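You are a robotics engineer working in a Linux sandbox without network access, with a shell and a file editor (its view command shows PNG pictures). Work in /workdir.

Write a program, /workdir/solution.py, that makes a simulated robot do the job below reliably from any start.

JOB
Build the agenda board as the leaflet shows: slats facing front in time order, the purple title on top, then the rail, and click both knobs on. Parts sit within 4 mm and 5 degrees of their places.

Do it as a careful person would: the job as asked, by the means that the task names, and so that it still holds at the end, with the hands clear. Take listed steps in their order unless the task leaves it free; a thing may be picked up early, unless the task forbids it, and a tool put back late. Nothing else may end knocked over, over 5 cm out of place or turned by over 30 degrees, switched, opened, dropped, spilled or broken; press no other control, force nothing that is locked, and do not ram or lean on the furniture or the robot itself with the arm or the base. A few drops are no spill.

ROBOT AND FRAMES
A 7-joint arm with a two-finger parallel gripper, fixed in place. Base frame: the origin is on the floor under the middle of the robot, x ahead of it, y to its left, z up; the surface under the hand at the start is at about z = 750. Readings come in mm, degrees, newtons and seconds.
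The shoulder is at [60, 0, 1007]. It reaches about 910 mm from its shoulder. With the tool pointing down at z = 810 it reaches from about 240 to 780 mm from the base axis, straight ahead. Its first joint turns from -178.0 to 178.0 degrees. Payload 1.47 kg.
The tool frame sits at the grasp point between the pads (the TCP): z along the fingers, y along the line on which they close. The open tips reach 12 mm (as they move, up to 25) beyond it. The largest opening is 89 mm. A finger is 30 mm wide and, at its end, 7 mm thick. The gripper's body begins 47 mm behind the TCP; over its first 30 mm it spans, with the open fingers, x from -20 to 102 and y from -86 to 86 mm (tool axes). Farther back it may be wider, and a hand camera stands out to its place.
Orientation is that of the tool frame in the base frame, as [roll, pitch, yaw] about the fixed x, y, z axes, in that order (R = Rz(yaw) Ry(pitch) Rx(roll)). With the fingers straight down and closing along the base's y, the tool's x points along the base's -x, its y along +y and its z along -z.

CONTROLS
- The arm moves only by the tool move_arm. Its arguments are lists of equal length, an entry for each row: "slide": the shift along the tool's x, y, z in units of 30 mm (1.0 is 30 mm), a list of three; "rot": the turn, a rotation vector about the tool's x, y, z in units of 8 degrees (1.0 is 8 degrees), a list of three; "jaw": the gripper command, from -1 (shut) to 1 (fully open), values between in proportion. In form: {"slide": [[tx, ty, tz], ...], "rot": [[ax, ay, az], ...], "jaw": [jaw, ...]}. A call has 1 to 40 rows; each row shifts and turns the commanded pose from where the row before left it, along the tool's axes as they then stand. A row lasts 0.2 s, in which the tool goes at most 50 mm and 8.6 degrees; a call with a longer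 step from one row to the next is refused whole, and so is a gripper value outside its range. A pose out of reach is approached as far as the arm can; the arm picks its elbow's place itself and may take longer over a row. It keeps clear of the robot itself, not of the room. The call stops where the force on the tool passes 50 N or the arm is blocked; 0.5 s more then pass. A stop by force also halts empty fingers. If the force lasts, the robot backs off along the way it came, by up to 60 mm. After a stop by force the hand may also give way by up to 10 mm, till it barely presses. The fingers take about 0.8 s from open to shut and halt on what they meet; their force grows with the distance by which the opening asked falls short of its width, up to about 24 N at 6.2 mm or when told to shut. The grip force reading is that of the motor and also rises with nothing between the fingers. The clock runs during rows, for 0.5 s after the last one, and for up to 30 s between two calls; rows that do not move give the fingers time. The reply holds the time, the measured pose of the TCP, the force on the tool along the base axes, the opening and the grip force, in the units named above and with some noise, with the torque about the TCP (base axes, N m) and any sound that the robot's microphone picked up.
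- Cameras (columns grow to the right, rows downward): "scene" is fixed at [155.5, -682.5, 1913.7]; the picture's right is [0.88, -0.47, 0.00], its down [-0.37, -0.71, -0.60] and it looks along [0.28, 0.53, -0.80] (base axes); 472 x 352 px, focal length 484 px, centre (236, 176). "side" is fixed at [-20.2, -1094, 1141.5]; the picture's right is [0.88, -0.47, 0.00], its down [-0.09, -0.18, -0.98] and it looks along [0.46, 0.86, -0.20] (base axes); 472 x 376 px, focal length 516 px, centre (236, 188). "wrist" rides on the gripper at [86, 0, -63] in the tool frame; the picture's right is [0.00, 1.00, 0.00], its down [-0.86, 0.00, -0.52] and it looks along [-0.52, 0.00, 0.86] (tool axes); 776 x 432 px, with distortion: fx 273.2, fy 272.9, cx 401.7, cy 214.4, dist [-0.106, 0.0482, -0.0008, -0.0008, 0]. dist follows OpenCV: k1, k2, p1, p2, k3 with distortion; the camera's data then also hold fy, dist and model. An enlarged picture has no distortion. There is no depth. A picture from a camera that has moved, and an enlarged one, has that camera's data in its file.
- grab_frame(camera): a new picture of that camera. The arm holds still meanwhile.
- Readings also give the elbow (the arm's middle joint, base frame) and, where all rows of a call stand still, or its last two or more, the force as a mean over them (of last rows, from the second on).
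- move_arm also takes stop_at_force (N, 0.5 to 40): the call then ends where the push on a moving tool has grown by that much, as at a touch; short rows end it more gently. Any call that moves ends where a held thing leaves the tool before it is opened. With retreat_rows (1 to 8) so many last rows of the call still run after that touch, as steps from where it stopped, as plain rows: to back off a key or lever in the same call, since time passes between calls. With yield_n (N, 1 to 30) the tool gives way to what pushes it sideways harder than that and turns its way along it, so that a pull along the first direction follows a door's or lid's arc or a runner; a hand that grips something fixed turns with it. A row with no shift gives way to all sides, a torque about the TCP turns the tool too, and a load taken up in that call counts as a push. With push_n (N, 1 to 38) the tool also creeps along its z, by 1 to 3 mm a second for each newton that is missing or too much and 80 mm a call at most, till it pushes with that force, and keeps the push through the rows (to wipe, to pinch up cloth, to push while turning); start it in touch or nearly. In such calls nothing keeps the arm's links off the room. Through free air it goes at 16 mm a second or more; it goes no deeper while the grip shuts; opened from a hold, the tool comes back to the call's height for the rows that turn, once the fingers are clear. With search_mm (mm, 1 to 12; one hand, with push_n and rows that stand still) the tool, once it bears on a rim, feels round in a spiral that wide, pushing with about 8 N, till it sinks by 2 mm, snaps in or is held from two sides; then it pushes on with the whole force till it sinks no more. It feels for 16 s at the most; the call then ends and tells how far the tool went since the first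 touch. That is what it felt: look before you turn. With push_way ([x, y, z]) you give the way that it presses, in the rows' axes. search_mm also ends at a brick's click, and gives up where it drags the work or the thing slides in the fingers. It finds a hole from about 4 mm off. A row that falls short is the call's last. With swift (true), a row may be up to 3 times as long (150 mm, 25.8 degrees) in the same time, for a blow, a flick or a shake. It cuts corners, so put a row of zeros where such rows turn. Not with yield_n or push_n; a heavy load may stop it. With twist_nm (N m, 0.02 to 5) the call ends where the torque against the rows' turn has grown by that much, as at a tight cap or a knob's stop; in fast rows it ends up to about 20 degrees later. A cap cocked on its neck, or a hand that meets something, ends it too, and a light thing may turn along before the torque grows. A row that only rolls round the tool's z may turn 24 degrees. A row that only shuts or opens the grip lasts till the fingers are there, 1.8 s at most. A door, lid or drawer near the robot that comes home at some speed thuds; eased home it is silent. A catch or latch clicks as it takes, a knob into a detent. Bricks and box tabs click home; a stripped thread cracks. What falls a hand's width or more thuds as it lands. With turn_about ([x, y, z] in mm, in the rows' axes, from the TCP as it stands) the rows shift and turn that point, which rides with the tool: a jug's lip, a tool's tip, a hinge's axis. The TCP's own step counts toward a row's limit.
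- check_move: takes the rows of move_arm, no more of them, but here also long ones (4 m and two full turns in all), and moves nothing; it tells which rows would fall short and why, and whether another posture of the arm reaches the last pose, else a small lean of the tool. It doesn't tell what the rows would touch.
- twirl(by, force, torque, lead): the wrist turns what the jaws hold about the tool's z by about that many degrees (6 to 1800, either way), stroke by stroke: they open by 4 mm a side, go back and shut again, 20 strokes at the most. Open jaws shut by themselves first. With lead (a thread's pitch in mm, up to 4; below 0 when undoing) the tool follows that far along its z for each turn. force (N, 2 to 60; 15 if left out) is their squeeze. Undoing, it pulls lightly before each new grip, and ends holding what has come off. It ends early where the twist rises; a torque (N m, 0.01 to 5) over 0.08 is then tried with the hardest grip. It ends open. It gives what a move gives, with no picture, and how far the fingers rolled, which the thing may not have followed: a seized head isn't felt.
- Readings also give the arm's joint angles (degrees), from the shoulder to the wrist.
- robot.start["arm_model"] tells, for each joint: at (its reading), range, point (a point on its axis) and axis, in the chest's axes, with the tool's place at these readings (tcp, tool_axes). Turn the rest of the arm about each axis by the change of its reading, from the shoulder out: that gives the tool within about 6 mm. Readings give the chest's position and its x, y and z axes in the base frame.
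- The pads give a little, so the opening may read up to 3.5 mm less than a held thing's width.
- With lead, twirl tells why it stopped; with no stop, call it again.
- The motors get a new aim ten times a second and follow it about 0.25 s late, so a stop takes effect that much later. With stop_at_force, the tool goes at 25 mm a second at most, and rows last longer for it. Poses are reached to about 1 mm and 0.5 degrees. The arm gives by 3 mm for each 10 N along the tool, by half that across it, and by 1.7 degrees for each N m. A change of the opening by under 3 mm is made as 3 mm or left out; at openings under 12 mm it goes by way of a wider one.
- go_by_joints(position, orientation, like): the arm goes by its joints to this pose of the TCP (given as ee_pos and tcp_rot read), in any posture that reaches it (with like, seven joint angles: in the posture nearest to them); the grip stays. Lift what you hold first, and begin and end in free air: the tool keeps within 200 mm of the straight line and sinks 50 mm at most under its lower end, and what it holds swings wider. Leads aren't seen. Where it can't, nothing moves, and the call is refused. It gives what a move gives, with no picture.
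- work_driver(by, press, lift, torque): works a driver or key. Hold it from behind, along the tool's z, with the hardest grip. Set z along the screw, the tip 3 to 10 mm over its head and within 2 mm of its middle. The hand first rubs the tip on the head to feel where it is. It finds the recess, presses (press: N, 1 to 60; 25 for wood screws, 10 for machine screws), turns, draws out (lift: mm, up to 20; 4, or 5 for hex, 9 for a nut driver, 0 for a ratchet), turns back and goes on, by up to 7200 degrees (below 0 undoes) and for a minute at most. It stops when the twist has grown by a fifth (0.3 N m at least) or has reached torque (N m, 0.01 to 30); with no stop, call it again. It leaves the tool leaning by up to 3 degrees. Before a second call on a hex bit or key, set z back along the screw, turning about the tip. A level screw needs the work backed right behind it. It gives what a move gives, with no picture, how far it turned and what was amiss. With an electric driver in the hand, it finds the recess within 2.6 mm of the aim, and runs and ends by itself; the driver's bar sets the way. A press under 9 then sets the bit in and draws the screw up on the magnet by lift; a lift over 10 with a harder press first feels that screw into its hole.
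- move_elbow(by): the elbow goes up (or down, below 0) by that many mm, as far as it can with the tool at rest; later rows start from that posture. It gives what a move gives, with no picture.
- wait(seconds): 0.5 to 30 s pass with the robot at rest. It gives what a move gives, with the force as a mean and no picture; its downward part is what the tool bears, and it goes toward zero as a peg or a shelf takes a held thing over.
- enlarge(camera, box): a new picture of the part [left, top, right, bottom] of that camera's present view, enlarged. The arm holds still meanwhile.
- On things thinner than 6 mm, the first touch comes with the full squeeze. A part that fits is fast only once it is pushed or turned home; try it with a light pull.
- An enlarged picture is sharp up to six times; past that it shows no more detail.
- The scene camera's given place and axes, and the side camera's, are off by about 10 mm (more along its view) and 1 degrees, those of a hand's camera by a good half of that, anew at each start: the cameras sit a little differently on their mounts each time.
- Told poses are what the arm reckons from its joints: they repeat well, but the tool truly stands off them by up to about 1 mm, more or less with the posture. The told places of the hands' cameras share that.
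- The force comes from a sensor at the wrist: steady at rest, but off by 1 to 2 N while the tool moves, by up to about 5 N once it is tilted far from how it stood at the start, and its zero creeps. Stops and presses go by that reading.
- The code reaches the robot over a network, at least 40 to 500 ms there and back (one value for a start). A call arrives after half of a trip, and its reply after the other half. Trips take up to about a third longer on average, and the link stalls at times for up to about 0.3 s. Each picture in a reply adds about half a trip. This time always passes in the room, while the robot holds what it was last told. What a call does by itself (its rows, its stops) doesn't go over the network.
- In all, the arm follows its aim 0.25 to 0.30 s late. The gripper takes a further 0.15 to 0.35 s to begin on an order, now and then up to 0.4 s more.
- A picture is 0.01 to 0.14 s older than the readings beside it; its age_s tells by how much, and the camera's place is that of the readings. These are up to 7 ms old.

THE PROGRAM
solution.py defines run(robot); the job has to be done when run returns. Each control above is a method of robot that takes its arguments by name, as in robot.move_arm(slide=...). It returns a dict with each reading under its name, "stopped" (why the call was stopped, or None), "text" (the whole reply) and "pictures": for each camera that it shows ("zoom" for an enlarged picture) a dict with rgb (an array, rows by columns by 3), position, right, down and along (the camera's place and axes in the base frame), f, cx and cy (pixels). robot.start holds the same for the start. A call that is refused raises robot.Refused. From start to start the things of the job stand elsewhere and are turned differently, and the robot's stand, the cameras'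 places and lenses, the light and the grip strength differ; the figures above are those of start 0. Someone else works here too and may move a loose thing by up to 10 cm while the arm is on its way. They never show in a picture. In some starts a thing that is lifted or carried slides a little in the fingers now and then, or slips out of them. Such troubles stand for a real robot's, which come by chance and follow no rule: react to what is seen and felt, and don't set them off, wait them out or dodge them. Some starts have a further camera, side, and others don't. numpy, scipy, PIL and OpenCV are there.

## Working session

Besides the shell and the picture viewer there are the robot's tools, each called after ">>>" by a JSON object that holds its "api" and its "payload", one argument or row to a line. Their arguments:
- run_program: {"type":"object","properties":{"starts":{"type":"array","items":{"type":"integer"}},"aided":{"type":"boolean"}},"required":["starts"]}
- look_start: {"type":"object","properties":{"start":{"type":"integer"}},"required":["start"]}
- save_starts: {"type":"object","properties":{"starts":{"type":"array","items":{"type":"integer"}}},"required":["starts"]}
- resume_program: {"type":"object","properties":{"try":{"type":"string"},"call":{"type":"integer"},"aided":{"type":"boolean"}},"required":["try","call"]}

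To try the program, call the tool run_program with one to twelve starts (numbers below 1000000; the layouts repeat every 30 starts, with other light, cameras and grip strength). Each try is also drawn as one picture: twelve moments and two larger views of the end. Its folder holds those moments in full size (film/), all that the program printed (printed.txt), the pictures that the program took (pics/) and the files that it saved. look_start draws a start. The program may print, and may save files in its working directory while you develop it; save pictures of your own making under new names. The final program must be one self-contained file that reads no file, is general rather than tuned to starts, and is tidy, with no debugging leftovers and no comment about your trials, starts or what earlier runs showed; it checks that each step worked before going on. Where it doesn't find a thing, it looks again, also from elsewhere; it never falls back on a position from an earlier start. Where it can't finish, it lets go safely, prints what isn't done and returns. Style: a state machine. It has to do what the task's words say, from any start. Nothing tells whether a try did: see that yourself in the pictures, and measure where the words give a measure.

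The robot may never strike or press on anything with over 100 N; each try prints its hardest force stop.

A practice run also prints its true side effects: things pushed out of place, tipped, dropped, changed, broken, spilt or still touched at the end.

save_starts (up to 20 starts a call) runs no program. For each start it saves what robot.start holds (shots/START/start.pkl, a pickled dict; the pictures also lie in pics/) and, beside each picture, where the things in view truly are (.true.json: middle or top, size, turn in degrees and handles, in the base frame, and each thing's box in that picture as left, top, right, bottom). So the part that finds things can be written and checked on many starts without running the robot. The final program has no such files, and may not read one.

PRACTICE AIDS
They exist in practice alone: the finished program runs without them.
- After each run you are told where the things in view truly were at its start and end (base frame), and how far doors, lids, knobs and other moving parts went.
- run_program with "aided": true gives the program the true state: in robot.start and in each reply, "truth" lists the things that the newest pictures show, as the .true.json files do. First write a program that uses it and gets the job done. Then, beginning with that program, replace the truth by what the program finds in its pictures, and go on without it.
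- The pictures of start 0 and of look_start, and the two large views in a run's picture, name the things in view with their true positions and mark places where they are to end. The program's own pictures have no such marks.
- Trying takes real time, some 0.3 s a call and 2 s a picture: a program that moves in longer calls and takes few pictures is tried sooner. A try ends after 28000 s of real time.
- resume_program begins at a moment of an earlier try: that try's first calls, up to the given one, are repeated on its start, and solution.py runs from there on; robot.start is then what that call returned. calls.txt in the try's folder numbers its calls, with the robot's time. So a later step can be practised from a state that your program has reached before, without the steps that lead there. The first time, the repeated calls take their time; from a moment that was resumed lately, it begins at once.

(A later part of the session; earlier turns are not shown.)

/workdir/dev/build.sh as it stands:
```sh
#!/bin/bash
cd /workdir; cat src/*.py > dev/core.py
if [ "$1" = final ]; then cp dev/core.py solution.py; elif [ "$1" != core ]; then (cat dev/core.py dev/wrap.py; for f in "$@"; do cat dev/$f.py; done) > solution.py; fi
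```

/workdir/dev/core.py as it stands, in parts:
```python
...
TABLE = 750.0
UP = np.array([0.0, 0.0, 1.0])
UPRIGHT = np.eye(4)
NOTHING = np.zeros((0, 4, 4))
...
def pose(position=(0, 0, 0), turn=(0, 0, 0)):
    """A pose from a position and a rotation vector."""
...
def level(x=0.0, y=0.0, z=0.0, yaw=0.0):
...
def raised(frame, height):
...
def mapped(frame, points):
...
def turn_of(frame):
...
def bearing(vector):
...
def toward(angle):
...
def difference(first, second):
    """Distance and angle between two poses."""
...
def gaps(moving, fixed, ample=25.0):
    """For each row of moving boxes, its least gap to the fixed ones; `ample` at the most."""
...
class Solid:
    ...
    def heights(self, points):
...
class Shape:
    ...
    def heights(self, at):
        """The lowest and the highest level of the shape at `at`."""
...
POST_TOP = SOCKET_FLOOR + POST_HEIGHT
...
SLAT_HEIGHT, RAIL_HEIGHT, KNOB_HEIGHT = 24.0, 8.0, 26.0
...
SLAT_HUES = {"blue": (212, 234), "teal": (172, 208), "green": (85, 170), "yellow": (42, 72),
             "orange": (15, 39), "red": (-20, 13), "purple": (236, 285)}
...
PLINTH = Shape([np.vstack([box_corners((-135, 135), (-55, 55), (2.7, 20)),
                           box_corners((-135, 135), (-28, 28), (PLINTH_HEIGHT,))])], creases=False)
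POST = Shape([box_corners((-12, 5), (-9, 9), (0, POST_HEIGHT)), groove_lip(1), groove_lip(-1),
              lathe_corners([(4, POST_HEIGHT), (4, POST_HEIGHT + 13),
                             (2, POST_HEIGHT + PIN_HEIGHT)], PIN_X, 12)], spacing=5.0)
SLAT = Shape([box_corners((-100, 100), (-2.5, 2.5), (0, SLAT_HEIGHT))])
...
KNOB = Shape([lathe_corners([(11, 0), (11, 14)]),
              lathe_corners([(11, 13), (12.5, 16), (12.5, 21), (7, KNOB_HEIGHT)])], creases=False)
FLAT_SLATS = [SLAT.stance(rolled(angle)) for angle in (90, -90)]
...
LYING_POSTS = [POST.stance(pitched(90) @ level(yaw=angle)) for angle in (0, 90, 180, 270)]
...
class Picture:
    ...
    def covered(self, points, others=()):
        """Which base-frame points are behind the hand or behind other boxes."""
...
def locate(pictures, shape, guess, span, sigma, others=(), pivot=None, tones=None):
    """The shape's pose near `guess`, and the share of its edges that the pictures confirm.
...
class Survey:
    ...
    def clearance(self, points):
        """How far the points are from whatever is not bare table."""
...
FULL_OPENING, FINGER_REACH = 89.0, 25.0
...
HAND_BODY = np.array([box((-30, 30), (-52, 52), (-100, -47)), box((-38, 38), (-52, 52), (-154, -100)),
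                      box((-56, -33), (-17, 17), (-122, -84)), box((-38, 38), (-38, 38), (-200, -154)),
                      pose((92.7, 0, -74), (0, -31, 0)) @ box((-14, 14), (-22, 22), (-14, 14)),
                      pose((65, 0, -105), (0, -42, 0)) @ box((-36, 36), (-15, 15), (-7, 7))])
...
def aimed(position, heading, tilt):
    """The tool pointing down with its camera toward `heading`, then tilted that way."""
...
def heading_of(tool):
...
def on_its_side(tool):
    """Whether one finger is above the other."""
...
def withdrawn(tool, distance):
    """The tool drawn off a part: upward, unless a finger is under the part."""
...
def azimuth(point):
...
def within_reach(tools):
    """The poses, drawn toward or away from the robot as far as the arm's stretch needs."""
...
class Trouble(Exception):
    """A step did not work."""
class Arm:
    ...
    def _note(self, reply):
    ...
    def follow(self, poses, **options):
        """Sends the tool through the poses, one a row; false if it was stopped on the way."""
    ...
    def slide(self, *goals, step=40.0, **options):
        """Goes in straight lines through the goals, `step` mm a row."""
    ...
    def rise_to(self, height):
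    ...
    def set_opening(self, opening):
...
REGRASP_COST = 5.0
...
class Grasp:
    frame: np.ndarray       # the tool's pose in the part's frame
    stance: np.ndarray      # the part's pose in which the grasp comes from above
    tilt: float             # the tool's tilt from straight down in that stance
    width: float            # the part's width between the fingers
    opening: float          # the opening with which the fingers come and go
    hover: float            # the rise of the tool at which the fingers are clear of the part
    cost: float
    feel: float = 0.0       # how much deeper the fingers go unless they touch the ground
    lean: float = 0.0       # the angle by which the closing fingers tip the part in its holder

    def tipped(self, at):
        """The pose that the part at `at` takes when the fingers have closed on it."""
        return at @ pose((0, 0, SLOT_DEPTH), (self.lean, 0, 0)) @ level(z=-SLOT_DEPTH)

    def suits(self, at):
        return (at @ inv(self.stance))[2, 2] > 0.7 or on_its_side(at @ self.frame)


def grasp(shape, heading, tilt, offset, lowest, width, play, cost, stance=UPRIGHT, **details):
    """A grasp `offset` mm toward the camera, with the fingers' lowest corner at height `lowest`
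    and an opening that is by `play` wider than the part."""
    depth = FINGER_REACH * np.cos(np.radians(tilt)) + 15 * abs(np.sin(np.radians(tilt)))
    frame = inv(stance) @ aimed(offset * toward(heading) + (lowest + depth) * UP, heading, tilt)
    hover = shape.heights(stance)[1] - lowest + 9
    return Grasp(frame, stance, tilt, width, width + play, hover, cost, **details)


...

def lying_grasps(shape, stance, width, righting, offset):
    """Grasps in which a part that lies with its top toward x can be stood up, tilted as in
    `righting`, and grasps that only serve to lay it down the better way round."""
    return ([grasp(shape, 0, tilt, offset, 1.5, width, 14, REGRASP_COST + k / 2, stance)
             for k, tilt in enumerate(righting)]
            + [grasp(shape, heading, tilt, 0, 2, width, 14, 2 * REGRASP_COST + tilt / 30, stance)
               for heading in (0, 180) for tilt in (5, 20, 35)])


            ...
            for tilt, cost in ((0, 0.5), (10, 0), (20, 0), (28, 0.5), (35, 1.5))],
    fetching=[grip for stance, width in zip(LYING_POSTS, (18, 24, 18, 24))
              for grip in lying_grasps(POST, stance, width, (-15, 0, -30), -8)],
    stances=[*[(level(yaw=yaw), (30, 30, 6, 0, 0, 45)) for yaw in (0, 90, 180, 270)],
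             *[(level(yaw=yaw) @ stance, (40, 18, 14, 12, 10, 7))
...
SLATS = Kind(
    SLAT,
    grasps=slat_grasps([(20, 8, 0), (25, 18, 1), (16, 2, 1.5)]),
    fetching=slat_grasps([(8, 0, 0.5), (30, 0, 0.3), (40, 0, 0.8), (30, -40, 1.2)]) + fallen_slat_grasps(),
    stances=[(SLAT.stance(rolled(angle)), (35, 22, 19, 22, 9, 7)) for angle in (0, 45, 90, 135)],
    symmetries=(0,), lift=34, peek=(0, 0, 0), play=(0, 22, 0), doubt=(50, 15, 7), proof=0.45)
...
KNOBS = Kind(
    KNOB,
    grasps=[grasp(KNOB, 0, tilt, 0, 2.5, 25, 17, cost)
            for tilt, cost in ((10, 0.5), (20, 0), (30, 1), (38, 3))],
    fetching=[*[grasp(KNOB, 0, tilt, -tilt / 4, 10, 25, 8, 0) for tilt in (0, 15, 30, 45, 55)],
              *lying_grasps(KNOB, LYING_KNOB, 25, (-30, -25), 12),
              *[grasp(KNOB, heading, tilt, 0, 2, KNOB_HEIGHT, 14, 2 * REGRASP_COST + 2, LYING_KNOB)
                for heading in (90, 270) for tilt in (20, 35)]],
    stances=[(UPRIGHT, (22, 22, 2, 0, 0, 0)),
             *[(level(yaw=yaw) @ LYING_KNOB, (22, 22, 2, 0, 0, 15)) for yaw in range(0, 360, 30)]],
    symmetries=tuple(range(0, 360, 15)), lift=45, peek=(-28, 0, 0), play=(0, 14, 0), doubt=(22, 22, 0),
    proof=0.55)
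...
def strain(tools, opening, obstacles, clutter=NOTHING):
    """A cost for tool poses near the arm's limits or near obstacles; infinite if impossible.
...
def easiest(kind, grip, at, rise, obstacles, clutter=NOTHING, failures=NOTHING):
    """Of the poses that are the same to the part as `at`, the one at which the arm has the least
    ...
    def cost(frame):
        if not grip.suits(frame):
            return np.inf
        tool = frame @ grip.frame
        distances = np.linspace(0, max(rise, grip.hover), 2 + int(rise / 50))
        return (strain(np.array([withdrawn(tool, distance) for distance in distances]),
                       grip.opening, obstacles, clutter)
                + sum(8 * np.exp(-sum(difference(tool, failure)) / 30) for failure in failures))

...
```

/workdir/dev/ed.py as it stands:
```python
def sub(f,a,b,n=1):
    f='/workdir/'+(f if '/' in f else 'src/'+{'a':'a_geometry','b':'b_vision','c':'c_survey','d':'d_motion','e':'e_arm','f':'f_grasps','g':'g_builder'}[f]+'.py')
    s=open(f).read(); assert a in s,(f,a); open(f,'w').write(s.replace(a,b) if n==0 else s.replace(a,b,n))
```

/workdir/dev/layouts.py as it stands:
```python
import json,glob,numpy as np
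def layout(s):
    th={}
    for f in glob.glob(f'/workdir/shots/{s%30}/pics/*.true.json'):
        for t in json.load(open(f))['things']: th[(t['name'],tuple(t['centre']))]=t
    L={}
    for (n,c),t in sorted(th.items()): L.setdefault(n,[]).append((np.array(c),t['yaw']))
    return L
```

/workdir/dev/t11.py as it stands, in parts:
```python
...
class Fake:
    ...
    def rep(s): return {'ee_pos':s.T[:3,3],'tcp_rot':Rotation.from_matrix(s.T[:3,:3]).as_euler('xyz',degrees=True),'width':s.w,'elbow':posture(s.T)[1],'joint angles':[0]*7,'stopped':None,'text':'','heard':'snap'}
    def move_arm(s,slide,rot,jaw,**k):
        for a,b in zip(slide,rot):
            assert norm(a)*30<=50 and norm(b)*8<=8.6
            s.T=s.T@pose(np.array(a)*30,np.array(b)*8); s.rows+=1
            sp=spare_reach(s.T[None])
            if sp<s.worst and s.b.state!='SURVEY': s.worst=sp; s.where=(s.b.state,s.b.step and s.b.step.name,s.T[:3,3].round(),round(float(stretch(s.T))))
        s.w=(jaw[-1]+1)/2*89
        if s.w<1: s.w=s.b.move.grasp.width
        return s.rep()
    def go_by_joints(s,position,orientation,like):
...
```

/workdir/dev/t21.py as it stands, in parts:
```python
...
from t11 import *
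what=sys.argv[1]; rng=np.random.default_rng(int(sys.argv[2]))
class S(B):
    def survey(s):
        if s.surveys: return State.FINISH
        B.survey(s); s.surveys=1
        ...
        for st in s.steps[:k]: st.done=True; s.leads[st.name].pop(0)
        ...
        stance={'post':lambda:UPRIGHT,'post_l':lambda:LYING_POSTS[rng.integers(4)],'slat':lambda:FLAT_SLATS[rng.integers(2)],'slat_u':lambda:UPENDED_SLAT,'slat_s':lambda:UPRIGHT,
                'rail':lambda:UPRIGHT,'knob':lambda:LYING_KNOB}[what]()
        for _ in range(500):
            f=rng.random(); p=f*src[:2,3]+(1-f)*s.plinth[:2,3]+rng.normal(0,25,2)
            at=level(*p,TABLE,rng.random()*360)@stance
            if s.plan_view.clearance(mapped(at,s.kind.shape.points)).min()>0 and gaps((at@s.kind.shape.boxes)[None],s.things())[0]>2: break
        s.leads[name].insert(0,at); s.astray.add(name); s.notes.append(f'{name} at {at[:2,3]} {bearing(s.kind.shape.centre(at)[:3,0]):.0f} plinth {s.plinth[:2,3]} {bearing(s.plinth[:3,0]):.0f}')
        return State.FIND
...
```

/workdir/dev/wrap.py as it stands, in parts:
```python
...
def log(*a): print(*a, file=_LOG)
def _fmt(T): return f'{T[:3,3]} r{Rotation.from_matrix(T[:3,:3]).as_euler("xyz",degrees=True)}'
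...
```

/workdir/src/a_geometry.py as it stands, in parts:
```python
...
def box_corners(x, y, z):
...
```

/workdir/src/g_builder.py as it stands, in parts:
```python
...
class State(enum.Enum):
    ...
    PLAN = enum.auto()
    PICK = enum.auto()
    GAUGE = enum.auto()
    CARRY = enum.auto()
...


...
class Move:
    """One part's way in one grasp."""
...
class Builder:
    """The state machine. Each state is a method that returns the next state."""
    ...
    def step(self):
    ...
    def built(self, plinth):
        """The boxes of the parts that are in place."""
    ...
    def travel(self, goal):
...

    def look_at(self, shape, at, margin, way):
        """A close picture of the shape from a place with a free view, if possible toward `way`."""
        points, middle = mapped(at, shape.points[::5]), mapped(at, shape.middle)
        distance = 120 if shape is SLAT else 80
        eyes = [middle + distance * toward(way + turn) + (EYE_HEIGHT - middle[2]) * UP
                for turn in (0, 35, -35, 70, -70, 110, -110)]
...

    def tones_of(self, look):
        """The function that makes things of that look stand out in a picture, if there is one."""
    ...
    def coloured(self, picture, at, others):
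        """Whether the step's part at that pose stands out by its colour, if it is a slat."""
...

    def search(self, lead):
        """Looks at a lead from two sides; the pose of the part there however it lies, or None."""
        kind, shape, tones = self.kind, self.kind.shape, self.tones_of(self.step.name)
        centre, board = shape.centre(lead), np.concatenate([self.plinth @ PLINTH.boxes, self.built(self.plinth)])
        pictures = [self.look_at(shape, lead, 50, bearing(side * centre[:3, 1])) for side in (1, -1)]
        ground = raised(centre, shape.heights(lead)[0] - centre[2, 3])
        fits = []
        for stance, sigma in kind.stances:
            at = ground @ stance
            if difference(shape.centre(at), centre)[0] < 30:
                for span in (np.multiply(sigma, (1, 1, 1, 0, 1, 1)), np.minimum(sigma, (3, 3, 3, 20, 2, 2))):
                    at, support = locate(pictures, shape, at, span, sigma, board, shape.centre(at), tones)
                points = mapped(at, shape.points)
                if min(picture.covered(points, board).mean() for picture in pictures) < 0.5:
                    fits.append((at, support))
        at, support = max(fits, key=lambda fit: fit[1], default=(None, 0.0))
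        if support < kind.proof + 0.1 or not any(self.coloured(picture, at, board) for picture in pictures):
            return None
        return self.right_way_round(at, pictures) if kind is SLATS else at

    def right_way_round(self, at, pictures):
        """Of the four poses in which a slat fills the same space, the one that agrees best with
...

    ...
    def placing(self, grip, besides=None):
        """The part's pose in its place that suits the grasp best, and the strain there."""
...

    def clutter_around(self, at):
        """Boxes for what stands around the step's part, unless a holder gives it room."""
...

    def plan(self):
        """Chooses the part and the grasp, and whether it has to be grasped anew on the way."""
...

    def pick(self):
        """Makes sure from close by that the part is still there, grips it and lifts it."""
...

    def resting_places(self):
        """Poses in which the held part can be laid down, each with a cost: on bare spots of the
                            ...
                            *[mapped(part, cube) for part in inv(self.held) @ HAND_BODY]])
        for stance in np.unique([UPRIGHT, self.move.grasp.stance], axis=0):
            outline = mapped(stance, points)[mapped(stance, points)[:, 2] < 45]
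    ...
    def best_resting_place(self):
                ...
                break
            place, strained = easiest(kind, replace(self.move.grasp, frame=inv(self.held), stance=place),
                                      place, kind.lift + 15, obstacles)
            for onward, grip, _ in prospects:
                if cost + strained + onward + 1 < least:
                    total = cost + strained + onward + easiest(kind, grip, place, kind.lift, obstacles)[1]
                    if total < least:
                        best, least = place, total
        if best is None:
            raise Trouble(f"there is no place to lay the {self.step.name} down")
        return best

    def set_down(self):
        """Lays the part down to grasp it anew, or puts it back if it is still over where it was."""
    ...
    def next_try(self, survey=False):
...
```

```bash
cd /workdir/dev; cat > /tmp/e1.py <<'E'
from ed import sub
sub('f','''    stance: np.ndarray      # the part's pose in which the grasp comes from above
''','''    stance: np.ndarray      # the part's pose in which the grasp comes from above
    onto: np.ndarray        # the stance into which the part can be turned in this grasp
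''')
sub('f','''    def suits(self, at):
        return (at @ inv(self.stance))[2, 2] > 0.7 or on_its_side(at @ self.frame)


def grasp(shape, heading, tilt, offset, lowest, width, play, cost, stance=UPRIGHT, **details):''','''    def misfit(self, at):
        """A cost for how far the part at `at` is from the stance that the grasp is meant for."""
        upright = 1.0 if on_its_side(at @ self.frame) else (at @ inv(self.stance))[2, 2]
        return 10 * (1 - upright) if upright > 0.7 else np.inf


def lowest_tip(tool):
    """The lowest corner of the shut fingertips."""
    return min(mapped(tool, [(-15, 0, FINGER_REACH), (15, 0, FINGER_REACH)]), key=lambda tip: tip[2])


def grasp(shape, heading, tilt, offset, lowest, width, play, cost, stance=UPRIGHT, onto=UPRIGHT, **details):''')
sub('f','''    depth = FINGER_REACH * np.cos(np.radians(tilt)) + 15 * abs(np.sin(np.radians(tilt)))
    frame = inv(stance) @ aimed(offset * toward(heading) + (lowest + depth) * UP, heading, tilt)
    hover = shape.heights(stance)[1] - lowest + 9
    return Grasp(frame, stance, tilt, width, width + play, hover, cost, **details)
''','''    tool = aimed(offset * toward(heading), heading, tilt)
    frame = inv(stance) @ raised(tool, lowest - lowest_tip(tool)[2])
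    hover = shape.heights(stance)[1] - lowest + 9
    return Grasp(frame, stance, onto, tilt, width, width + play, hover, cost, **details)
''')
sub('f','''def lying_grasps(shape, stance, width, righting, offset):
    """Grasps in which a part that lies with its top toward x can be stood up, tilted as in
    `righting`, and grasps that only serve to lay it down the better way round."""
    return ([grasp(shape, 0, tilt, offset, 1.5, width, 14, REGRASP_COST + k / 2, stance)
             for k, tilt in enumerate(righting)]
            + [grasp(shape, heading, tilt, 0, 2, width, 14, 2 * REGRASP_COST + tilt / 30, stance)
               for heading in (0, 180) for tilt in (5, 20, 35)])
''','''def shifting_grasps(shape, stance, width, cost, headings=(0, 180)):
    """Grasps that only serve to lay a fallen part down in a better place."""
    return [grasp(shape, heading, tilt, 0, 2, width, 14, cost + tilt / 30, stance, stance)
            for heading in headings for tilt in (5, 20, 35)]


def fallen_post_grasps():
    """Grasps in which a lying post is stood up, or else laid down the better way round."""
    for stance, width in zip(LYING_POSTS, (18, 24, 18, 24)):
        for tilt, cost in ((-15, 0), (0, 0.5), (-30, 1)):
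            yield grasp(POST, 0, tilt, -8, 1.5, width, 14, REGRASP_COST + cost, stance)
        yield from shifting_grasps(POST, stance, width, 2 * REGRASP_COST)


def turning_grasps(stance, onto, cost):
    """Grasps that turn a knob from one stance onto another, just clear of the table in both."""
    turn = turn_of(stance @ inv(onto))[1]
    for (heading, sense), tilt in itertools.product(((0, 1), (180, -1)), range(-35, 66, 10)):
        if -35 <= tilt + sense * turn <= 65:
            yield min((grasp(KNOB, heading, tilt, offset, 2, 24.5, 14, cost, stance, onto)
                       for offset in range(-30, 31)),
                      key=lambda grip: abs(lowest_tip(onto @ grip.frame)[2] - 3))


def fallen_knob_grasps():
    """A knob on its head is first laid on its side, and stood up from there."""
    return [*turning_grasps(LYING_KNOB, UPRIGHT, REGRASP_COST),
            *shifting_grasps(KNOB, LYING_KNOB, 25, 2 * REGRASP_COST),
            *shifting_grasps(KNOB, LYING_KNOB, KNOB_HEIGHT, 2 * REGRASP_COST + 2, (90, 270)),
            *turning_grasps(TIPPED_KNOB, LYING_KNOB, 3 * REGRASP_COST),
            *turning_grasps(UPENDED_KNOB, LYING_KNOB, 3 * REGRASP_COST),
            *shifting_grasps(KNOB, UPENDED_KNOB, 25, 4 * REGRASP_COST)]
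''')
sub('f','''    fetching=[grip for stance, width in zip(LYING_POSTS, (18, 24, 18, 24))
              for grip in lying_grasps(POST, stance, width, (-15, 0, -30), -8)],
''','''    fetching=list(fallen_post_grasps()),
''')
sub('f','''              *lying_grasps(KNOB, LYING_KNOB, 25, (-30, -25), 12),
              *[grasp(KNOB, heading, tilt, 0, 2, KNOB_HEIGHT, 14, 2 * REGRASP_COST + 2, LYING_KNOB)
                for heading in (90, 270) for tilt in (20, 35)]],
    stances=[(UPRIGHT, (22, 22, 2, 0, 0, 0)),
             *[(level(yaw=yaw) @ LYING_KNOB, (22, 22, 2, 0, 0, 15)) for yaw in range(0, 360, 30)]],
''','''              *fallen_knob_grasps()],
    stances=[*[(stance, (22, 22, 2, 0, 0, 0)) for stance in (UPRIGHT, UPENDED_KNOB)],
             *[(level(yaw=yaw) @ stance, (22, 22, 2, 0, 0, 20))
               for stance in (LYING_KNOB, TIPPED_KNOB) for yaw in range(0, 360, 40)]],
''')
sub('f','''        if not grip.suits(frame):
            return np.inf
        tool = frame @ grip.frame
''','''        misfit, tool = grip.misfit(frame), frame @ grip.frame
        if misfit == np.inf:
            return misfit
''')
sub('f','''        return (strain(np.array([withdrawn(tool, distance) for distance in distances]),
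                       grip.opening, obstacles, clutter)
''','''        way = np.array([withdrawn(tool, distance) for distance in distances])
        return (misfit + strain(way, grip.opening, obstacles, clutter)
''')
sub('g','''    PICK = enum.auto()
''','''    DRAG = enum.auto()
    PICK = enum.auto()
''')
sub('g','''    def look_at(self, shape, at, margin, way):
        """A close picture of the shape from a place with a free view, if possible toward `way`."""
        points, middle = mapped(at, shape.points[::5]), mapped(at, shape.middle)
        distance = 120 if shape is SLAT else 80
''','''    def look_at(self, shape, at, margin, way, slant=1.0):
        """A close picture of the shape from a place with a free view, if possible toward `way`."""
        points, middle = mapped(at, shape.points[::5]), mapped(at, shape.middle)
        distance = slant * (120 if shape is SLAT else 80)
''')
s=open('/workdir/src/g_builder.py').read()
a=s.index('    def search(self, lead):'); b=s.index('    def right_way_round')
s=s[:a]+'''    def search(self, lead):
        """Looks at a lead from two sides; the pose of the part there however it lies, or None."""
        kind, shape, tones = self.kind, self.kind.shape, self.tones_of(self.step.name)
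        centre = shape.centre(lead)
        board = np.concatenate([self.plinth @ PLINTH.boxes, self.built(self.plinth)])
        pictures = [self.look_at(shape, lead, 50, bearing(side * centre[:3, 1]), 2.8 if kind is KNOBS else 1)
                    for side in (1, -1)]
        ground = raised(centre, shape.heights(lead)[0] - centre[2, 3])
        guesses = [(lead, np.minimum(kind.stances[0][1], 4)),
                   *[(ground @ stance, sigma) for stance, sigma in kind.stances]]
        best, least = None, kind.proof + 0.1
        for at, sigma in guesses:
            if difference(shape.centre(at), centre)[0] < 30:
                for span in (np.multiply(sigma, (1, 1, 1, 0, 1, 1)), np.minimum(sigma, (3, 3, 3, 20, 2, 2))):
                    at, support = locate(pictures, shape, at, span, sigma, board, shape.centre(at), tones)
                if support > least and any(picture.covered(mapped(at, shape.points), board).mean() < 0.5
                                           and self.coloured(picture, at, board) for picture in pictures):
                    best, least = at, support
        return self.right_way_round(best, pictures) if kind is SLATS and best is not None else best

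'''+s[b:]
a=s.index('    def plan(self):'); b=s.index('    def pick(self):')
s=s[:a]+'''    def best_move(self, at, prospects, clutter=NOTHING, least=np.inf):
        """The least cost of taking the step's part from that pose, and the move; None for the
        move if none costs less than `least`."""
        kind, obstacles, best = self.kind, self.obstacles(besides=at), None
        for onward, grip, direct in prospects:
            if onward + 0.5 < least:
                source, cost = easiest(kind, grip, grip.tipped(at), kind.lift, obstacles, clutter,
                                       self.failures)
                if onward + cost < least:
                    least = onward + cost
                    best = Move(grip, source @ inv(grip.tipped(UPRIGHT)), direct, clutter)
        return least, best

    def plan(self):
        """Chooses the part and the grasp, and whether it has to be grasped anew on the way."""
        _, self.move = min((self.best_move(at, self.prospects(at), self.clutter_around(at))
                            for at in self.loose[self.step.name]), key=lambda option: option[0])
        return State.DRAG if self.move is None else State.PICK

    def best_drag(self, at):
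        """The tool pose that touches the part's top, and the shift after which it is best grasped."""
        shape, prospects, clutter = self.kind.shape, self.prospects(at), self.clutter_around(at)
        obstacles, centre = self.obstacles(besides=at), shape.centre(at)
        length = (shape.high - shape.low).max()
        tops = mapped(raised(centre, shape.heights(at)[1] - centre[2, 3]),
                      [(share * length, 0, 0) for share in (0, 0.35, -0.35) if abs(share) * length < 100])
        tools = [aimed((0, 0, 0), heading, tilt) for heading in range(0, 360, 30) for tilt in (-20, 5, 25, 45)]
        touches = [pose(top - lowest_tip(tool)) @ tool for top in tops for tool in tools]
        touches = [touch for touch in touches if strain(touch[None], 0, obstacles) < np.inf]
        options = [(np.inf, None, None)]
        for distance, angle in itertools.product((60, 120), range(0, 360, 30)):
            way = np.array([pose(share * distance * toward(angle)) for share in (0, 0.25, 0.5, 0.75, 1)])
            swept = way[1:, None] @ at @ shape.boxes
            if gaps(swept, obstacles).min() > 0 and self.plan_view.clearance((way @ centre)[-1:, :3, 3]) > 5:
                cost = (self.best_move(way[-1] @ at, prospects, clutter)[0] + distance / 30
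                        - gaps(swept, clutter, 5.0).min())
                options += [(cost + strain(way @ touch, 0, obstacles, clutter), touch, way[-1])
                            for touch in touches if cost < np.inf]
        return min(options, key=lambda option: option[0])[1:]

    def drag(self):
        """Draws a part that no grasp gets at into the open, with the shut fingertips on its top."""
        arm, name = self.arm, self.step.name
        at, self.loose[name] = self.loose[name][0], []
        touch, shift = self.best_drag(at)
        if touch is None:
            raise Trouble(f"the {name} or its place is out of reach")
        arm.set_opening(0)
        self.travel(raised(touch, 30))
        self.clear_height = arm.aim[2, 3]
        if arm.slide(raised(touch, -20), step=3, stop_at_force=3):
            raise Trouble(f"the {name} is no longer there")
        pressed = raised(arm.aim, -1.5)
        arm.slide(pressed, shift @ pressed, step=5, stop_at_force=15)
        arm.rise_to(self.clear_height)
        self.left_at[name] = shift @ at
        self.leads[name][:0] = [shift @ at, at]
        self.astray.add(name)
        self.setbacks += 1
        return self.next_try()

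'''+s[b:]
a=s.index('            for onward, grip, _ in prospects:'); b=s.index('        if best is None:\n            raise Trouble(f"there is no place')
s=s[:a]+'''            onward, move = self.best_move(place, prospects, least=least - cost - strained)
            if move is not None:
                best, least = place, cost + strained + onward
'''+s[b:]
s=s.replace('''            place, strained = easiest(kind, replace(self.move.grasp, frame=inv(self.held), stance=place),
                                      place, kind.lift + 15, obstacles)
''','''            place, strained = easiest(kind, replace(self.move.grasp, frame=inv(self.held), stance=place),
                                      place, kind.lift + 15, obstacles)
            if strained == np.inf:
                continue
''')
s=s.replace('np.unique([UPRIGHT, self.move.grasp.stance], axis=0)','np.unique([self.move.grasp.onto, self.move.grasp.stance], axis=0)')
open('/workdir/src/g_builder.py','w').write(s)
sub('dev/t21.py',"'knob':lambda:LYING_KNOB}","'knob':lambda:LYING_KNOB,'knob_c':lambda:TIPPED_KNOB,'knob_d':lambda:UPENDED_KNOB,'knob_u':lambda:UPRIGHT}")
sub('dev/t11.py',"    def clutter_around","""    def best_drag(s,at):
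        t=time.time(); a,b=super().best_drag(at); s.touch=a
        s.notes.append(f'drag {b[:2,3]} t{np.degrees(np.arccos(-a[2,2])):.0f} {time.time()-t:.1f}s' if a is not None else 'nodrag'); return a,b
    def clutter_around""")
sub('dev/t11.py',"        s.w=(jaw[-1]+1)/2*89\n        if s.w<1: s.w=s.b.move.grasp.width\n","""            if s.b.state=='DRAG' and k.get('stop_at_force')==3 and s.T[2,3]<s.b.touch[2,3]: return {**s.rep(),'stopped':'force'}
        s.w=(jaw[-1]+1)/2*89
        if s.w<1 and s.b.move: s.w=s.b.move.grasp.width
""")
E
PYTHONPATH=. python /tmp/e1.py; ./build.sh core; python - <<'E'
from core import *
np.set_printoptions(precision=1,suppress=True)
for g in fallen_knob_grasps():
    if g.width==24.5:
        a=g.stance@g.frame; b=g.onto@g.frame
        print(round(np.degrees(np.arccos(g.stance[2,2]))),g.tilt,round(heading_of(a)),'end',round(np.degrees(np.arccos(-b[2,2]))),'low',lowest_tip(b)[2].round(1),'head in tool',mapped(inv(g.frame),(0,0,18.5)),'foot',mapped(inv(g.frame),(0,0,2)))
E
(timeout 280 python t21.py knob_d 1 0 3 > /tmp/o1 2>&1 &  timeout 280 python t21.py knob_c 1 1 3 > /tmp/o2 2>&1; wait); cat /tmp/o1 /tmp/o2 | cut -c1-260
```

```text
82 -35 0 end 47 low 3.4 head in tool [ 1.5 -0.  20.5] foot [-10.6  -0.   31.7]
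82 -25 0 end 57 low 3.2 head in tool [-0.3 -0.  19.5] foot [-14.2  -0.   28.5]
82 55 180 end 27 low 3.0 head in tool [-5.8 -0.  18.2] foot [ 1.7 -0.  32.9]
82 65 180 end 17 low 3.4 head in tool [-6.6 -0.  15.8] foot [-1.8 -0.  31.6]
145 -35 0 end 28 low 2.6 head in tool [ 3.9 -0.  22.8] foot [-11.6  -0.   17.1]
145 -25 0 end 38 low 2.8 head in tool [-0.1 -0.  23. ] foot [-14.4  -0.   14.8]
145 -15 0 end 48 low 3.4 head in tool [-4.4 -0.  21.7] foot [-17.   -0.   11.1]
145 -5 0 end 58 low 2.7 head in tool [-6.2 -0.  18.7] foot [-16.8  -0.    6. ]
145 35 180 end 28 low 2.6 head in tool [-3.9 -0.  22.8] foot [11.6 -0.  17.1]
145 45 180 end 18 low 3.0 head in tool [-7.3 -0.  21.2] foot [ 9.  -0.  18.3]
145 55 180 end 8 low 2.9 head in tool [-10.1  -0.   17.8] foot [ 6.4 -0.  17.8]
145 65 180 end 2 low 3.1 head in tool [-10.8  -0.   14.8] foot [ 5.5 -0.  17.6]
180 -35 0 end 63 low 3.3 head in tool [-1.2 -0.  29.6] foot [-10.7  -0.   16.1]
180 65 180 end 33 low 2.5 head in tool [-8.  -0.  26.9] foot [ 6.9 -0.  19.9]
0 43s knob at [ 647. -242.] -132 plinth [499. 106.] 172 knob*(t145 o18 l0.0 sp93) @[ 374. -371.  761.]z0 33.6s knob*(t47 o16 l0.0 sp107) @[ 380. -360.  750.]z1 7.4s 
3 100s knob at [626.  64.] 169 plinth [555. 265.] -22 knob*(t145 o18 l0.0 sp107) @[ 534. -371.  761.]z0 79.0s knob*(t57 o16 l0.0 sp94) @[ 620. -360.  750.]z1 20.0s 
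6 84s knob at [ 635. -151.] 66 plinth [566. 149.] 59 knob*(t145 o18 l0.0 sp103) @[ 374. -371.  761.]z0 57.7s knob*(t47 o16 l0.0 sp107) @[ 380. -360.  750.]z1 24.7s 
1 65s knob at [549. 104.] -72 plinth [528. 186.] 175 knob*(t145 o18 l0.0 sp49) @[ 534. -371.  761.]z0 55.7s knob*(t57 o16 l0.0 sp94) @[ 620. -360.  750.]z1 7.2s 
4 117s knob at [660.  57.] -125 plinth [586. 166.] 171 knob*(t115 o21 l0.0 sp63) @[ 369. -246.  761.]z0 88.6s knob*(t57 o16 l0.0 sp124) @[ 420. -360.  750.]z1 26.7s 
7 72s knob at [603.  66.] 132 plinth [616. 170.] -7 knob*(t140 o17 l0.0 sp109) @[ 369. -366.  761.]z0 57.8s knob*(t57 o16 l0.0 sp113) @[ 620. -360.  750.]z1 12.4s 
```

```bash
cd /workdir/dev; cat > /tmp/e1.py <<'E'
s=open('/workdir/src/g_builder.py').read()
a=s.index('    def resting_places(self):'); b=s.index('    def set_down(self):')
s=s[:a]+'''    def table_places(self, stance):
        """Poses of the held part in that stance on bare spots of the table, each with a cost."""
        grounds = np.array([level(x, y, TABLE, yaw) for x in range(380, 621, 40)
                            for y in range(-360, 361, 40) for yaw in range(0, 360, 30)])
        cube = box_corners((-1, 1), (-1, 1), (-1, 1))
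        points = mapped(stance, np.vstack([self.kind.shape.points[::12],
                                           *[mapped(part, cube) for part in inv(self.held) @ HAND_BODY]]))
        outlines = np.array([mapped(ground, points[points[:, 2] < 45]) for ground in grounds])
        return [(200 / room + difference(ground, self.plinth)[0] / 300, ground @ stance)
                for ground, room in zip(grounds, self.plan_view.clearance(outlines).min(axis=1)) if room > 25]

    def best_resting_place(self):
        """The place from which the held part is best grasped anew: on the table, or for a slat
        flat on the posts' tops, where the fingers get at its faces."""
        kind, held_by = self.kind, replace(self.move.grasp, frame=inv(self.held))
        obstacles, prospects = self.obstacles(), self.prospects()
        groups = [(self.table_places(stance), [prospect for prospect in prospects
                                               if np.allclose(prospect[1].stance, stance)])
                  for stance in np.unique([held_by.onto, held_by.stance], axis=0)]
        if kind is SLATS:
            groups.append(([(8.0, self.plinth @ level(0, 0, POST_TOP, yaw) @ stance)
                            for yaw in (0, 180) for stance in FLAT_SLATS], prospects))
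        best, least = None, np.inf
        for places, onward in sorted(groups, key=lambda group: group[1][0][0]):
            for cost, place in sorted(places, key=lambda option: option[0]):
                if cost + onward[0][0] + 2.5 > least:
                    break
                place, strained = easiest(kind, replace(held_by, stance=place), place, kind.lift + 15, obstacles)
                if strained < np.inf:
                    further, move = self.best_move(place, onward, least=least - cost - strained)
                    if move is not None:
                        best, least = place, cost + strained + further
        if best is None:
            raise Trouble(f"there is no place to lay the {self.step.name} down")
        return best

'''+s[b:]
open('/workdir/src/g_builder.py','w').write(s)
E
PYTHONPATH=. python /tmp/e1.py; ./build.sh core; (timeout 280 python t21.py knob_d 1 0 6 > /tmp/o1 2>&1 &  timeout 280 python t21.py slat 1 0 1 > /tmp/o2 2>&1; wait); cat /tmp/o1 /tmp/o2 | sed -E 's/ plinth \[[^]]*\] -?[0-9]+//; s/ l0.0 sp[0-9]+//g; s/ +/ /g' | cut -c1-230
```

```text
0 5s knob at [ 647. -242.] -132 knob*(t145 o18) @[ 374. -371. 761.]z0 1.8s knob*(t47 o16) @[ 380. -360. 750.]z1 2.0s 
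6 15s knob at [ 644. -122.] 81 knob*(t145 o18) @[ 374. -371. 761.]z0 4.3s knob*(t47 o16) @[ 380. -360. 750.]z1 9.5s 
12 11s knob at [578. -87.] 150 knob*(t145 o18) @[369. 286. 761.]z0 3.7s knob*(t57 o16) @[380. 360. 750.]z1 4.9s 
18 11s knob at [536. 24.] 51 knob*(t145 o18) @[ 534. -371. 761.]z0 4.1s knob*(t57 o16) @[ 620. -360. 750.]z1 5.3s 
24 4s knob at [ 540. -173.] 3 knob*(t145 o18) @[ 374. -371. 761.]z0 1.2s knob*(t47 o16) @[620. 120. 750.]z1 1.1s 
0 1s yellow at [593. 172.] 1 yellow*(t90 o54) @[501. 118. 958.]z0 0.3s 
Traceback (most recent call last):
 File "/workdir/dev/t21.py", line 21, in <module>
 t=time.time(); r=Fake(n); b=S(r); r.b=b; b.L=layout(n); b.notes=[]; b.state=''; B.cur=b; b.run()
 ~~~~~^^
 File "/workdir/dev/core.py", line 1266, in run
 state = getattr(self, state.name.lower())()
 File "/workdir/dev/t11.py", line 60, in g
 def g(s): s.state=n; return f(s)
 ~^^^
 File "/workdir/dev/t11.py", line 43, in plan
 r=super().plan(); m=s.move; g=m.grasp
 ^^^^^^^
AttributeError: 'NoneType' object has no attribute 'grasp'
```

```bash
cd /workdir/dev; python - <<'E'
from ed import sub
sub('dev/t11.py',"r=super().plan(); m=s.move; g=m.grasp\n","r=super().plan(); m=s.move\n        if m is None: return r\n        g=m.grasp\n")
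E
cat > dry.sh <<'E'
#!/bin/bash
# dry.sh what seed : both cores, only lines with a drag or a trouble
(timeout 560 python t21.py $1 $2 0 2 > /tmp/o1 2>&1 &  timeout 560 python t21.py $1 $2 1 2 > /tmp/o2 2>&1; wait)
echo "$1: $(cat /tmp/o1 /tmp/o2 | wc -l) cases, $(cat /tmp/o1 /tmp/o2 | grep -c 'Not done') failed, $(cat /tmp/o1 /tmp/o2 | grep -c 'drag') dragged"
cat /tmp/o1 /tmp/o2 | grep -E "${3:-!|Error}" | sed -E 's/ l0.0 sp[0-9]+//g; s/ +/ /g; s/\[ /[/g; s/\. / /g; s/\.\]/]/g; s/ [0-9.]+s / /g' | cut -c1-${4:-260}
E
chmod +x dry.sh; ./dry.sh slat 1 '!|Error|drag'
```

```text
slat: 30 cases, 0 failed, 4 dragged
12 green at [613 142] 144 plinth [584 53] 146 drag [30 52] t5 green*(t90 o30) @[591 63 958]z0 
22 red at [534 218] -6 plinth [519 154] -8 drag [52 30] t5 red*(t90 o30) @[517 142 958]z0 
24 blue at [482 198] -17 plinth [443 36] -108 drag [52 30] t20 blue*(t90 o30) @[432 40 958]z0 
3 green at [513 349] 157 plinth [555 265] -22 drag [-30 52] t25 green*(t90 o30) @[559 276 958]z0 
```

```bash
cd /workdir/dev; python - <<'E'
from ed import sub
# half of the cases: right beside the board, along it
sub('dev/t21.py',"            at=level(*p,TABLE,rng.random()*360)@stance\n","            at=level(*p,TABLE,rng.random()*360)@stance\n            if near: at=s.plinth@level(*rng.uniform(-1,1,2)*(170,110),0,rng.normal(0,25)+180*rng.integers(2))@stance\n")
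sub('dev/t21.py',"what=sys.argv[1];","near=int(sys.argv[2])>=100; what=sys.argv[1];")
E
./dry.sh slat 100; ./dry.sh slat_u 100; ./dry.sh slat_s 100; ./dry.sh rail 100
```

```text
slat: 30 cases, 0 failed, 3 dragged
slat_u: 30 cases, 3 failed, 10 dragged
24 purple at [344 78] -96 plinth [443 36] -108 purple*(t170 o8) @[380 -360 774]z-1 purple*(t170 o8) @[380 -360 774]z-1 @[380 -360 774]z-1 !Not done: purple worst -7 ('PICK', 'purple', array([250., 93., 1012]), 183)
13 orange at [756 203] 110 plinth [634 167] -39 drag [-60 104] t20 orange*(t160 o8) @[380 120 774]z-1 orange*(t170 o8) @[380 120 774]z-1 @[380 120 774]z-1 @[380 120 774]z-1 !Not done: orange worst -4 ('FIND', 'orange', array([259., 115., 1023]), 186)
29 green at [609 -28] -104 plinth [516 20] -93 green*(t170 o8) @[380 -280 774]z-1 green*(t170 o8) @[380 -280 774]z-1 @[380 -280 774]z-1 !Not done: green 
slat_s: 30 cases, 0 failed, 0 dragged
rail: 30 cases, 0 failed, 16 dragged
```

```bash
cd /workdir/dev; cat > exp2.py <<'E'

# ======================= dev experiment: repeated drops (mode by plinth position) =======================
_X = dict(n=0, rng=None, other=None, t=None)
def _drop(self, tool, opening):
    self.travel(within_reach(tool))
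    a = self.arm; side = toward(_X['rng'].uniform(0, 360)) * _X['rng'].uniform(0, _X['speed'])
    if self.kind is not KNOBS: side[:] = 0
    rows = np.array([pose(k * side) @ a.aim for k in (1, 2, 3)])
    steps = inv(np.array([a.aim, *rows[:-1]])) @ rows
    a._note(a.robot.move_arm(slide=(steps[:, :3, 3] / 30).tolist(), rot=[[0, 0, 0]] * 3, jaw=[2 * (a.width + opening) / FULL_OPENING - 1] * 3))
    a.aim = rows[-1]; a.follow([a.aim] * 4); a.follow([a.aim] * 4)
    _X['n'] += 1; log('DROPPED', _X['n'], self.step.name, _fmt(a.tool @ self.held))
    self.setbacks, self.failures = 0, []
    raise Trouble("injected drop")
_carry = Builder.carry
E
cp exp2.py exp3.py
cat >> exp2.py <<'E'
_ls = leaflet_steps
def leaflet_steps(p):
    s = _ls(p); return s[10:11] + s[:10]
def _carry2(self):
    if _X['rng'] is None: _X.update(rng=np.random.default_rng(int(abs(self.plinth[0, 3] * 1000))), speed=25, other=self.leads['knob'][0][:2, 3])
    log('OUTCOME ok', _X['n']); rng = _X['rng']
    if _X['n'] >= 5: return State.FINISH
    for _ in range(2000):
        p = np.array([rng.uniform(420, 640), rng.uniform(-300, 200), TABLE + rng.uniform(90, 250)])
        if self.plan_view.clearance(p[None])[0] > 55: break
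    _drop(self, aimed(p, azimuth(p) + rng.uniform(-60, 60), rng.uniform(-15, 55)), 12)
Builder.carry = _carry2
_find = Builder.find
def _find2(self):
    if _X['other'] is not None: self.leads['knob'][:] = [a for a in self.leads['knob'] if norm(a[:2, 3] - _X['other']) > 25]
    return _find(self)
Builder.find = _find2
E
cat >> exp3.py <<'E'
def _carry2(self):
    if _X['rng'] is None: _X.update(rng=np.random.default_rng(int(abs(self.plinth[0, 3] * 1000))), speed=0, seen=set())
    rng, i = _X['rng'], self.steps.index(self.step)
    if i in _X['seen'] or self.step.name not in ('teal', 'yellow', 'red', 'rail'): return _carry(self)
    _X['seen'].add(i)
    place = self.placing(self.move.grasp)[0]
    at = self.plinth @ level(rng.uniform(-60, 60), rng.choice((-1, 1)) * rng.uniform(15, 100), POST_TOP + 35, rng.normal(0, 15)) @ level(yaw=bearing((inv(self.plinth) @ place)[:3, 0]))
    _drop(self, at @ inv(self.held), 10)
Builder.carry = _carry2
_finish = Builder.finish
def _finish2(self):
    st = self.step
    if st is not None and self.held is None and st.name in SLAT_HUES:
        log('OUTCOME failed', st.name); print('failed', st.name)
        rest = [s for s in self.steps if not s.done and s.name in SLAT_HUES]
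        for s, seat in zip(rest[1:], [s.seat for s in rest]): s.seat = seat
        self.steps.remove(st); self.setbacks, self.troubled, self.failures = 0, None, []
        self.arm.rise_to(1040)
        return State.FIND
    return _finish(self)
Builder.finish = _finish2
_ls = leaflet_steps
def leaflet_steps(p): return _ls(p)[:10]
E
./build.sh exp2; python -c "import ast;ast.parse(open('/workdir/solution.py').read())"
```

```text
(no output)
```

>>> {"api": "run_program", "payload": {
  "starts": [0,3,6,7],
  "aided": true
}}

```text
start 0: the program ran to its end; ended at 1573 s after 290 calls; force stops 0; side effects: none; picture: runs/024_start0/film.png
truly, at the start (base frame, mm): agenda plinth middle [499.0, 106.0, 768.0], turned 172.0 degrees; grooved post middle [617.0, -56.0, 864.0], turned -113.0 degrees; grooved post middle [593.0, -112.0, 864.0], turned 67.0 degrees; blue slat middle [540.0, 317.0, 768.0], turned -81.0 degrees; teal slat middle [641.0, 332.0, 768.0], turned -81.0 degrees; green slat middle [473.0, 307.0, 768.0], turned -81.0 degrees; yellow slat middle [574.0, 322.0, 768.0], turned -81.0 degrees; orange slat middle [439.0, 302.0, 768.0], turned -81.0 degrees; red slat middle [607.0, 327.0, 768.0], turned -81.0 degrees; purple slat middle [506.0, 312.0, 768.0], turned -81.0 degrees; top rail middle [523.0, -277.0, 768.0], turned -62.0 degrees; black knob middle [746.0, -294.0, 763.0], turned 177.0 degrees; black knob middle [702.0, -355.0, 763.0], turned -126.0 degrees; slat rack middle [540.0, 317.0, 757.0], turned -81.0 degrees
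truly, at the end (base frame, mm): agenda plinth middle [499.0, 106.0, 768.0], turned 172.0 degrees; grooved post middle [617.0, -56.0, 864.0], turned -113.0 degrees; grooved post middle [593.0, -112.0, 864.0], turned 67.0 degrees; blue slat middle [540.0, 317.0, 768.0], turned -81.0 degrees; teal slat middle [641.0, 332.0, 768.0], turned -81.0 degrees; green slat middle [473.0, 307.0, 768.0], turned -81.0 degrees; yellow slat middle [574.0, 322.0, 768.0], turned -81.0 degrees; orange slat middle [439.0, 302.0, 768.0], turned -81.0 degrees; red slat middle [607.0, 327.0, 768.0], turned -81.0 degrees; purple slat middle [506.0, 312.0, 768.0], turned -81.0 degrees; top rail middle [523.0, -277.0, 768.0], turned -62.0 degrees; black knob middle [1013.0, -284.0, 763.0], turned -84.0 degrees; black knob middle [702.0, -355.0, 763.0], turned -126.0 degrees; red plug middle [598.0, -485.0, 756.0], turned -90.0 degrees; grey plug middle [598.0, -575.0, 756.0], turned -90.0 degrees; short grey lead middle [520.0, -620.0, 753.0]
CARRY: injected drop
DRAG: the knob or its place is out of reach
FIND: the knob was not found
FIND: the knob was not found
FIND: the knob was not found
FIND: the knob was not found
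FIND: the knob was not found
FIND: the knob was not found
FIND: the knob was not found
FIND: the knob was not found
FIND: the knob was not found
Not done: knob, post, post, blue, teal, green, yellow, orange, red, purple, rail

start 3: the program ran to its end; ended at 834 s after 288 calls; force stops 0; side effects: none; picture: runs/024_start3/film.png
truly, at the start (base frame, mm): agenda plinth middle [555.0, 265.0, 768.0], turned -22.0 degrees; grooved post middle [687.0, 45.0, 864.0], turned -94.0 degrees; grooved post middle [683.0, -15.0, 864.0], turned 86.0 degrees; blue slat middle [496.0, 510.0, 768.0], turned -104.0 degrees; teal slat middle [595.0, 486.0, 768.0], turned -104.0 degrees; green slat middle [430.0, 526.0, 768.0], turned -104.0 degrees; yellow slat middle [529.0, 502.0, 768.0], turned -104.0 degrees; orange slat middle [397.0, 534.0, 768.0], turned -104.0 degrees; red slat middle [562.0, 494.0, 768.0], turned -104.0 degrees; purple slat middle [463.0, 518.0, 768.0], turned -104.0 degrees; top rail middle [534.0, -62.0, 768.0], turned -115.0 degrees; black knob middle [705.0, -117.0, 763.0], turned -83.0 degrees; black knob middle [786.0, -171.0, 763.0], turned 67.0 degrees; rail rest middle [534.0, -62.0, 757.0], turned -115.0 degrees; red plug middle [598.0, -285.0, 756.0], turned -90.0 degrees; post block middle [685.0, 15.0, 768.0], turned -94.0 degrees
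truly, at the end (base frame, mm): agenda plinth middle [555.0, 265.0, 768.0], turned -22.0 degrees; grooved post middle [687.0, 45.0, 864.0], turned -94.0 degrees; grooved post middle [683.0, -15.0, 864.0], turned 86.0 degrees; blue slat middle [496.0, 510.0, 768.0], turned -104.0 degrees; teal slat middle [595.0, 486.0, 768.0], turned -104.0 degrees; green slat middle [430.0, 526.0, 768.0], turned -104.0 degrees; yellow slat middle [529.0, 502.0, 768.0], turned -104.0 degrees; orange slat middle [397.0, 534.0, 768.0], turned -104.0 degrees; red slat middle [562.0, 494.0, 768.0], turned -104.0 degrees; purple slat middle [463.0, 518.0, 768.0], turned -104.0 degrees; top rail middle [535.0, -62.0, 768.0], turned -115.0 degrees; black knob middle [378.0, -43.0, 762.0], turned 153.0 degrees; black knob middle [786.0, -171.0, 763.0], turned 67.0 degrees
CARRY: injected drop
PICK: the hand did not get to the knob
CARRY: injected drop
PICK: the hand did not get to the knob
CARRY: injected drop
FIND: the arm fell short
FIND: the arm fell short
FIND: the arm fell short
FIND: the arm fell short
FIND: the arm fell short
FIND: the arm fell short
FIND: the arm fell short
Not done: knob, post, post, blue, teal, green, yellow, orange, red, purple, rail

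start 6: the program ran to its end; ended at 1792 s after 469 calls; force stops 0; side effects: none; picture: runs/024_start6/film.png
truly, at the start (base frame, mm): agenda plinth middle [566.0, 149.0, 768.0], turned 59.0 degrees; grooved post middle [789.0, 5.0, 864.0], turned -107.0 degrees; grooved post middle [772.0, -52.0, 864.0], turned 73.0 degrees; blue slat middle [524.0, 438.0, 768.0], turned -83.0 degrees; teal slat middle [625.0, 451.0, 768.0], turned -83.0 degrees; green slat middle [457.0, 429.0, 768.0], turned -83.0 degrees; yellow slat middle [558.0, 443.0, 768.0], turned -83.0 degrees; orange slat middle [423.0, 425.0, 768.0], turned -83.0 degrees; red slat middle [592.0, 447.0, 768.0], turned -83.0 degrees; purple slat middle [490.0, 434.0, 768.0], turned -83.0 degrees; top rail middle [576.0, -159.0, 768.0], turned -104.0 degrees; black knob middle [678.0, -219.0, 763.0], turned 54.0 degrees; black knob middle [674.0, -269.0, 763.0], turned 119.0 degrees; rail rest middle [576.0, -159.0, 757.0], turned -104.0 degrees
truly, at the end (base frame, mm): agenda plinth middle [566.0, 149.0, 768.0], turned 59.0 degrees; grooved post middle [789.0, 5.0, 864.0], turned -107.0 degrees; grooved post middle [772.0, -52.0, 864.0], turned 73.0 degrees; blue slat middle [524.0, 438.0, 768.0], turned -83.0 degrees; teal slat middle [625.0, 451.0, 768.0], turned -83.0 degrees; green slat middle [457.0, 429.0, 768.0], turned -83.0 degrees; yellow slat middle [558.0, 443.0, 768.0], turned -83.0 degrees; orange slat middle [423.0, 425.0, 768.0], turned -83.0 degrees; red slat middle [592.0, 447.0, 768.0], turned -83.0 degrees; purple slat middle [490.0, 434.0, 768.0], turned -83.0 degrees; top rail middle [578.0, -159.0, 768.0], turned -102.0 degrees; black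 knob middle [413.0, 188.0, 763.0], turned -14.0 degrees; black knob middle [674.0, -269.0, 763.0], turned 119.0 degrees; slat rack middle [524.0, 438.0, 757.0], turned -83.0 degrees
CARRY: injected drop
CARRY: injected drop
PICK: the hand did not get to the knob
CARRY: injected drop
FIND: the knob was not found
FIND: the knob was not found
FIND: the knob was not found
CARRY: injected drop
CARRY: injected drop
Not done: knob, post, post, blue, teal, green, yellow, orange, red, purple, rail

start 7: the program ran to its end; ended at 529 s after 192 calls; force stops 0; side effects: none; picture: runs/024_start7/film.png
truly, at the start (base frame, mm): agenda plinth middle [616.0, 170.0, 768.0], turned -7.0 degrees; grooved post middle [626.0, 22.0, 864.0], turned -78.0 degrees; grooved post middle [638.0, -37.0, 864.0], turned 102.0 degrees; blue slat middle [571.0, 426.0, 768.0], turned -90.0 degrees; teal slat middle [673.0, 426.0, 768.0], turned -90.0 degrees; green slat middle [503.0, 426.0, 768.0], turned -90.0 degrees; yellow slat middle [605.0, 426.0, 768.0], turned -90.0 degrees; orange slat middle [469.0, 426.0, 768.0], turned -90.0 degrees; red slat middle [639.0, 426.0, 768.0], turned -90.0 degrees; purple slat middle [537.0, 426.0, 768.0], turned -90.0 degrees; top rail middle [464.0, -169.0, 768.0], turned -63.0 degrees; black knob middle [570.0, -209.0, 763.0], turned 99.0 degrees; black knob middle [738.0, -196.0, 763.0], turned 74.0 degrees; rail rest middle [464.0, -169.0, 757.0], turned -63.0 degrees; post block middle [632.0, -7.0, 768.0], turned -78.0 degrees
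truly, at the end (base frame, mm): agenda plinth middle [616.0, 170.0, 768.0], turned -7.0 degrees; grooved post middle [626.0, 22.0, 864.0], turned -78.0 degrees; grooved post middle [638.0, -37.0, 864.0], turned 102.0 degrees; blue slat middle [571.0, 426.0, 768.0], turned -90.0 degrees; teal slat middle [673.0, 426.0, 768.0], turned -90.0 degrees; green slat middle [503.0, 426.0, 768.0], turned -90.0 degrees; yellow slat middle [605.0, 426.0, 768.0], turned -90.0 degrees; orange slat middle [469.0, 426.0, 768.0], turned -90.0 degrees; red slat middle [639.0, 426.0, 768.0], turned -90.0 degrees; purple slat middle [537.0, 426.0, 768.0], turned -90.0 degrees; top rail middle [464.0, -169.0, 768.0], turned -63.0 degrees; black knob middle [380.0, 81.0, 762.0], turned 46.0 degrees; black knob middle [738.0, -196.0, 763.0], turned 74.0 degrees; rail rest middle [464.0, -169.0, 757.0], turned -63.0 degrees
CARRY: injected drop
CARRY: injected drop
FIND: the arm fell short
FIND: the arm fell short
FIND: the arm fell short
FIND: the arm fell short
FIND: the arm fell short
FIND: the arm fell short
FIND: the arm fell short
FIND: the arm fell short
FIND: the arm fell short
Not done: knob, post, post, blue, teal, green, yellow, orange, red, purple, rail
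```

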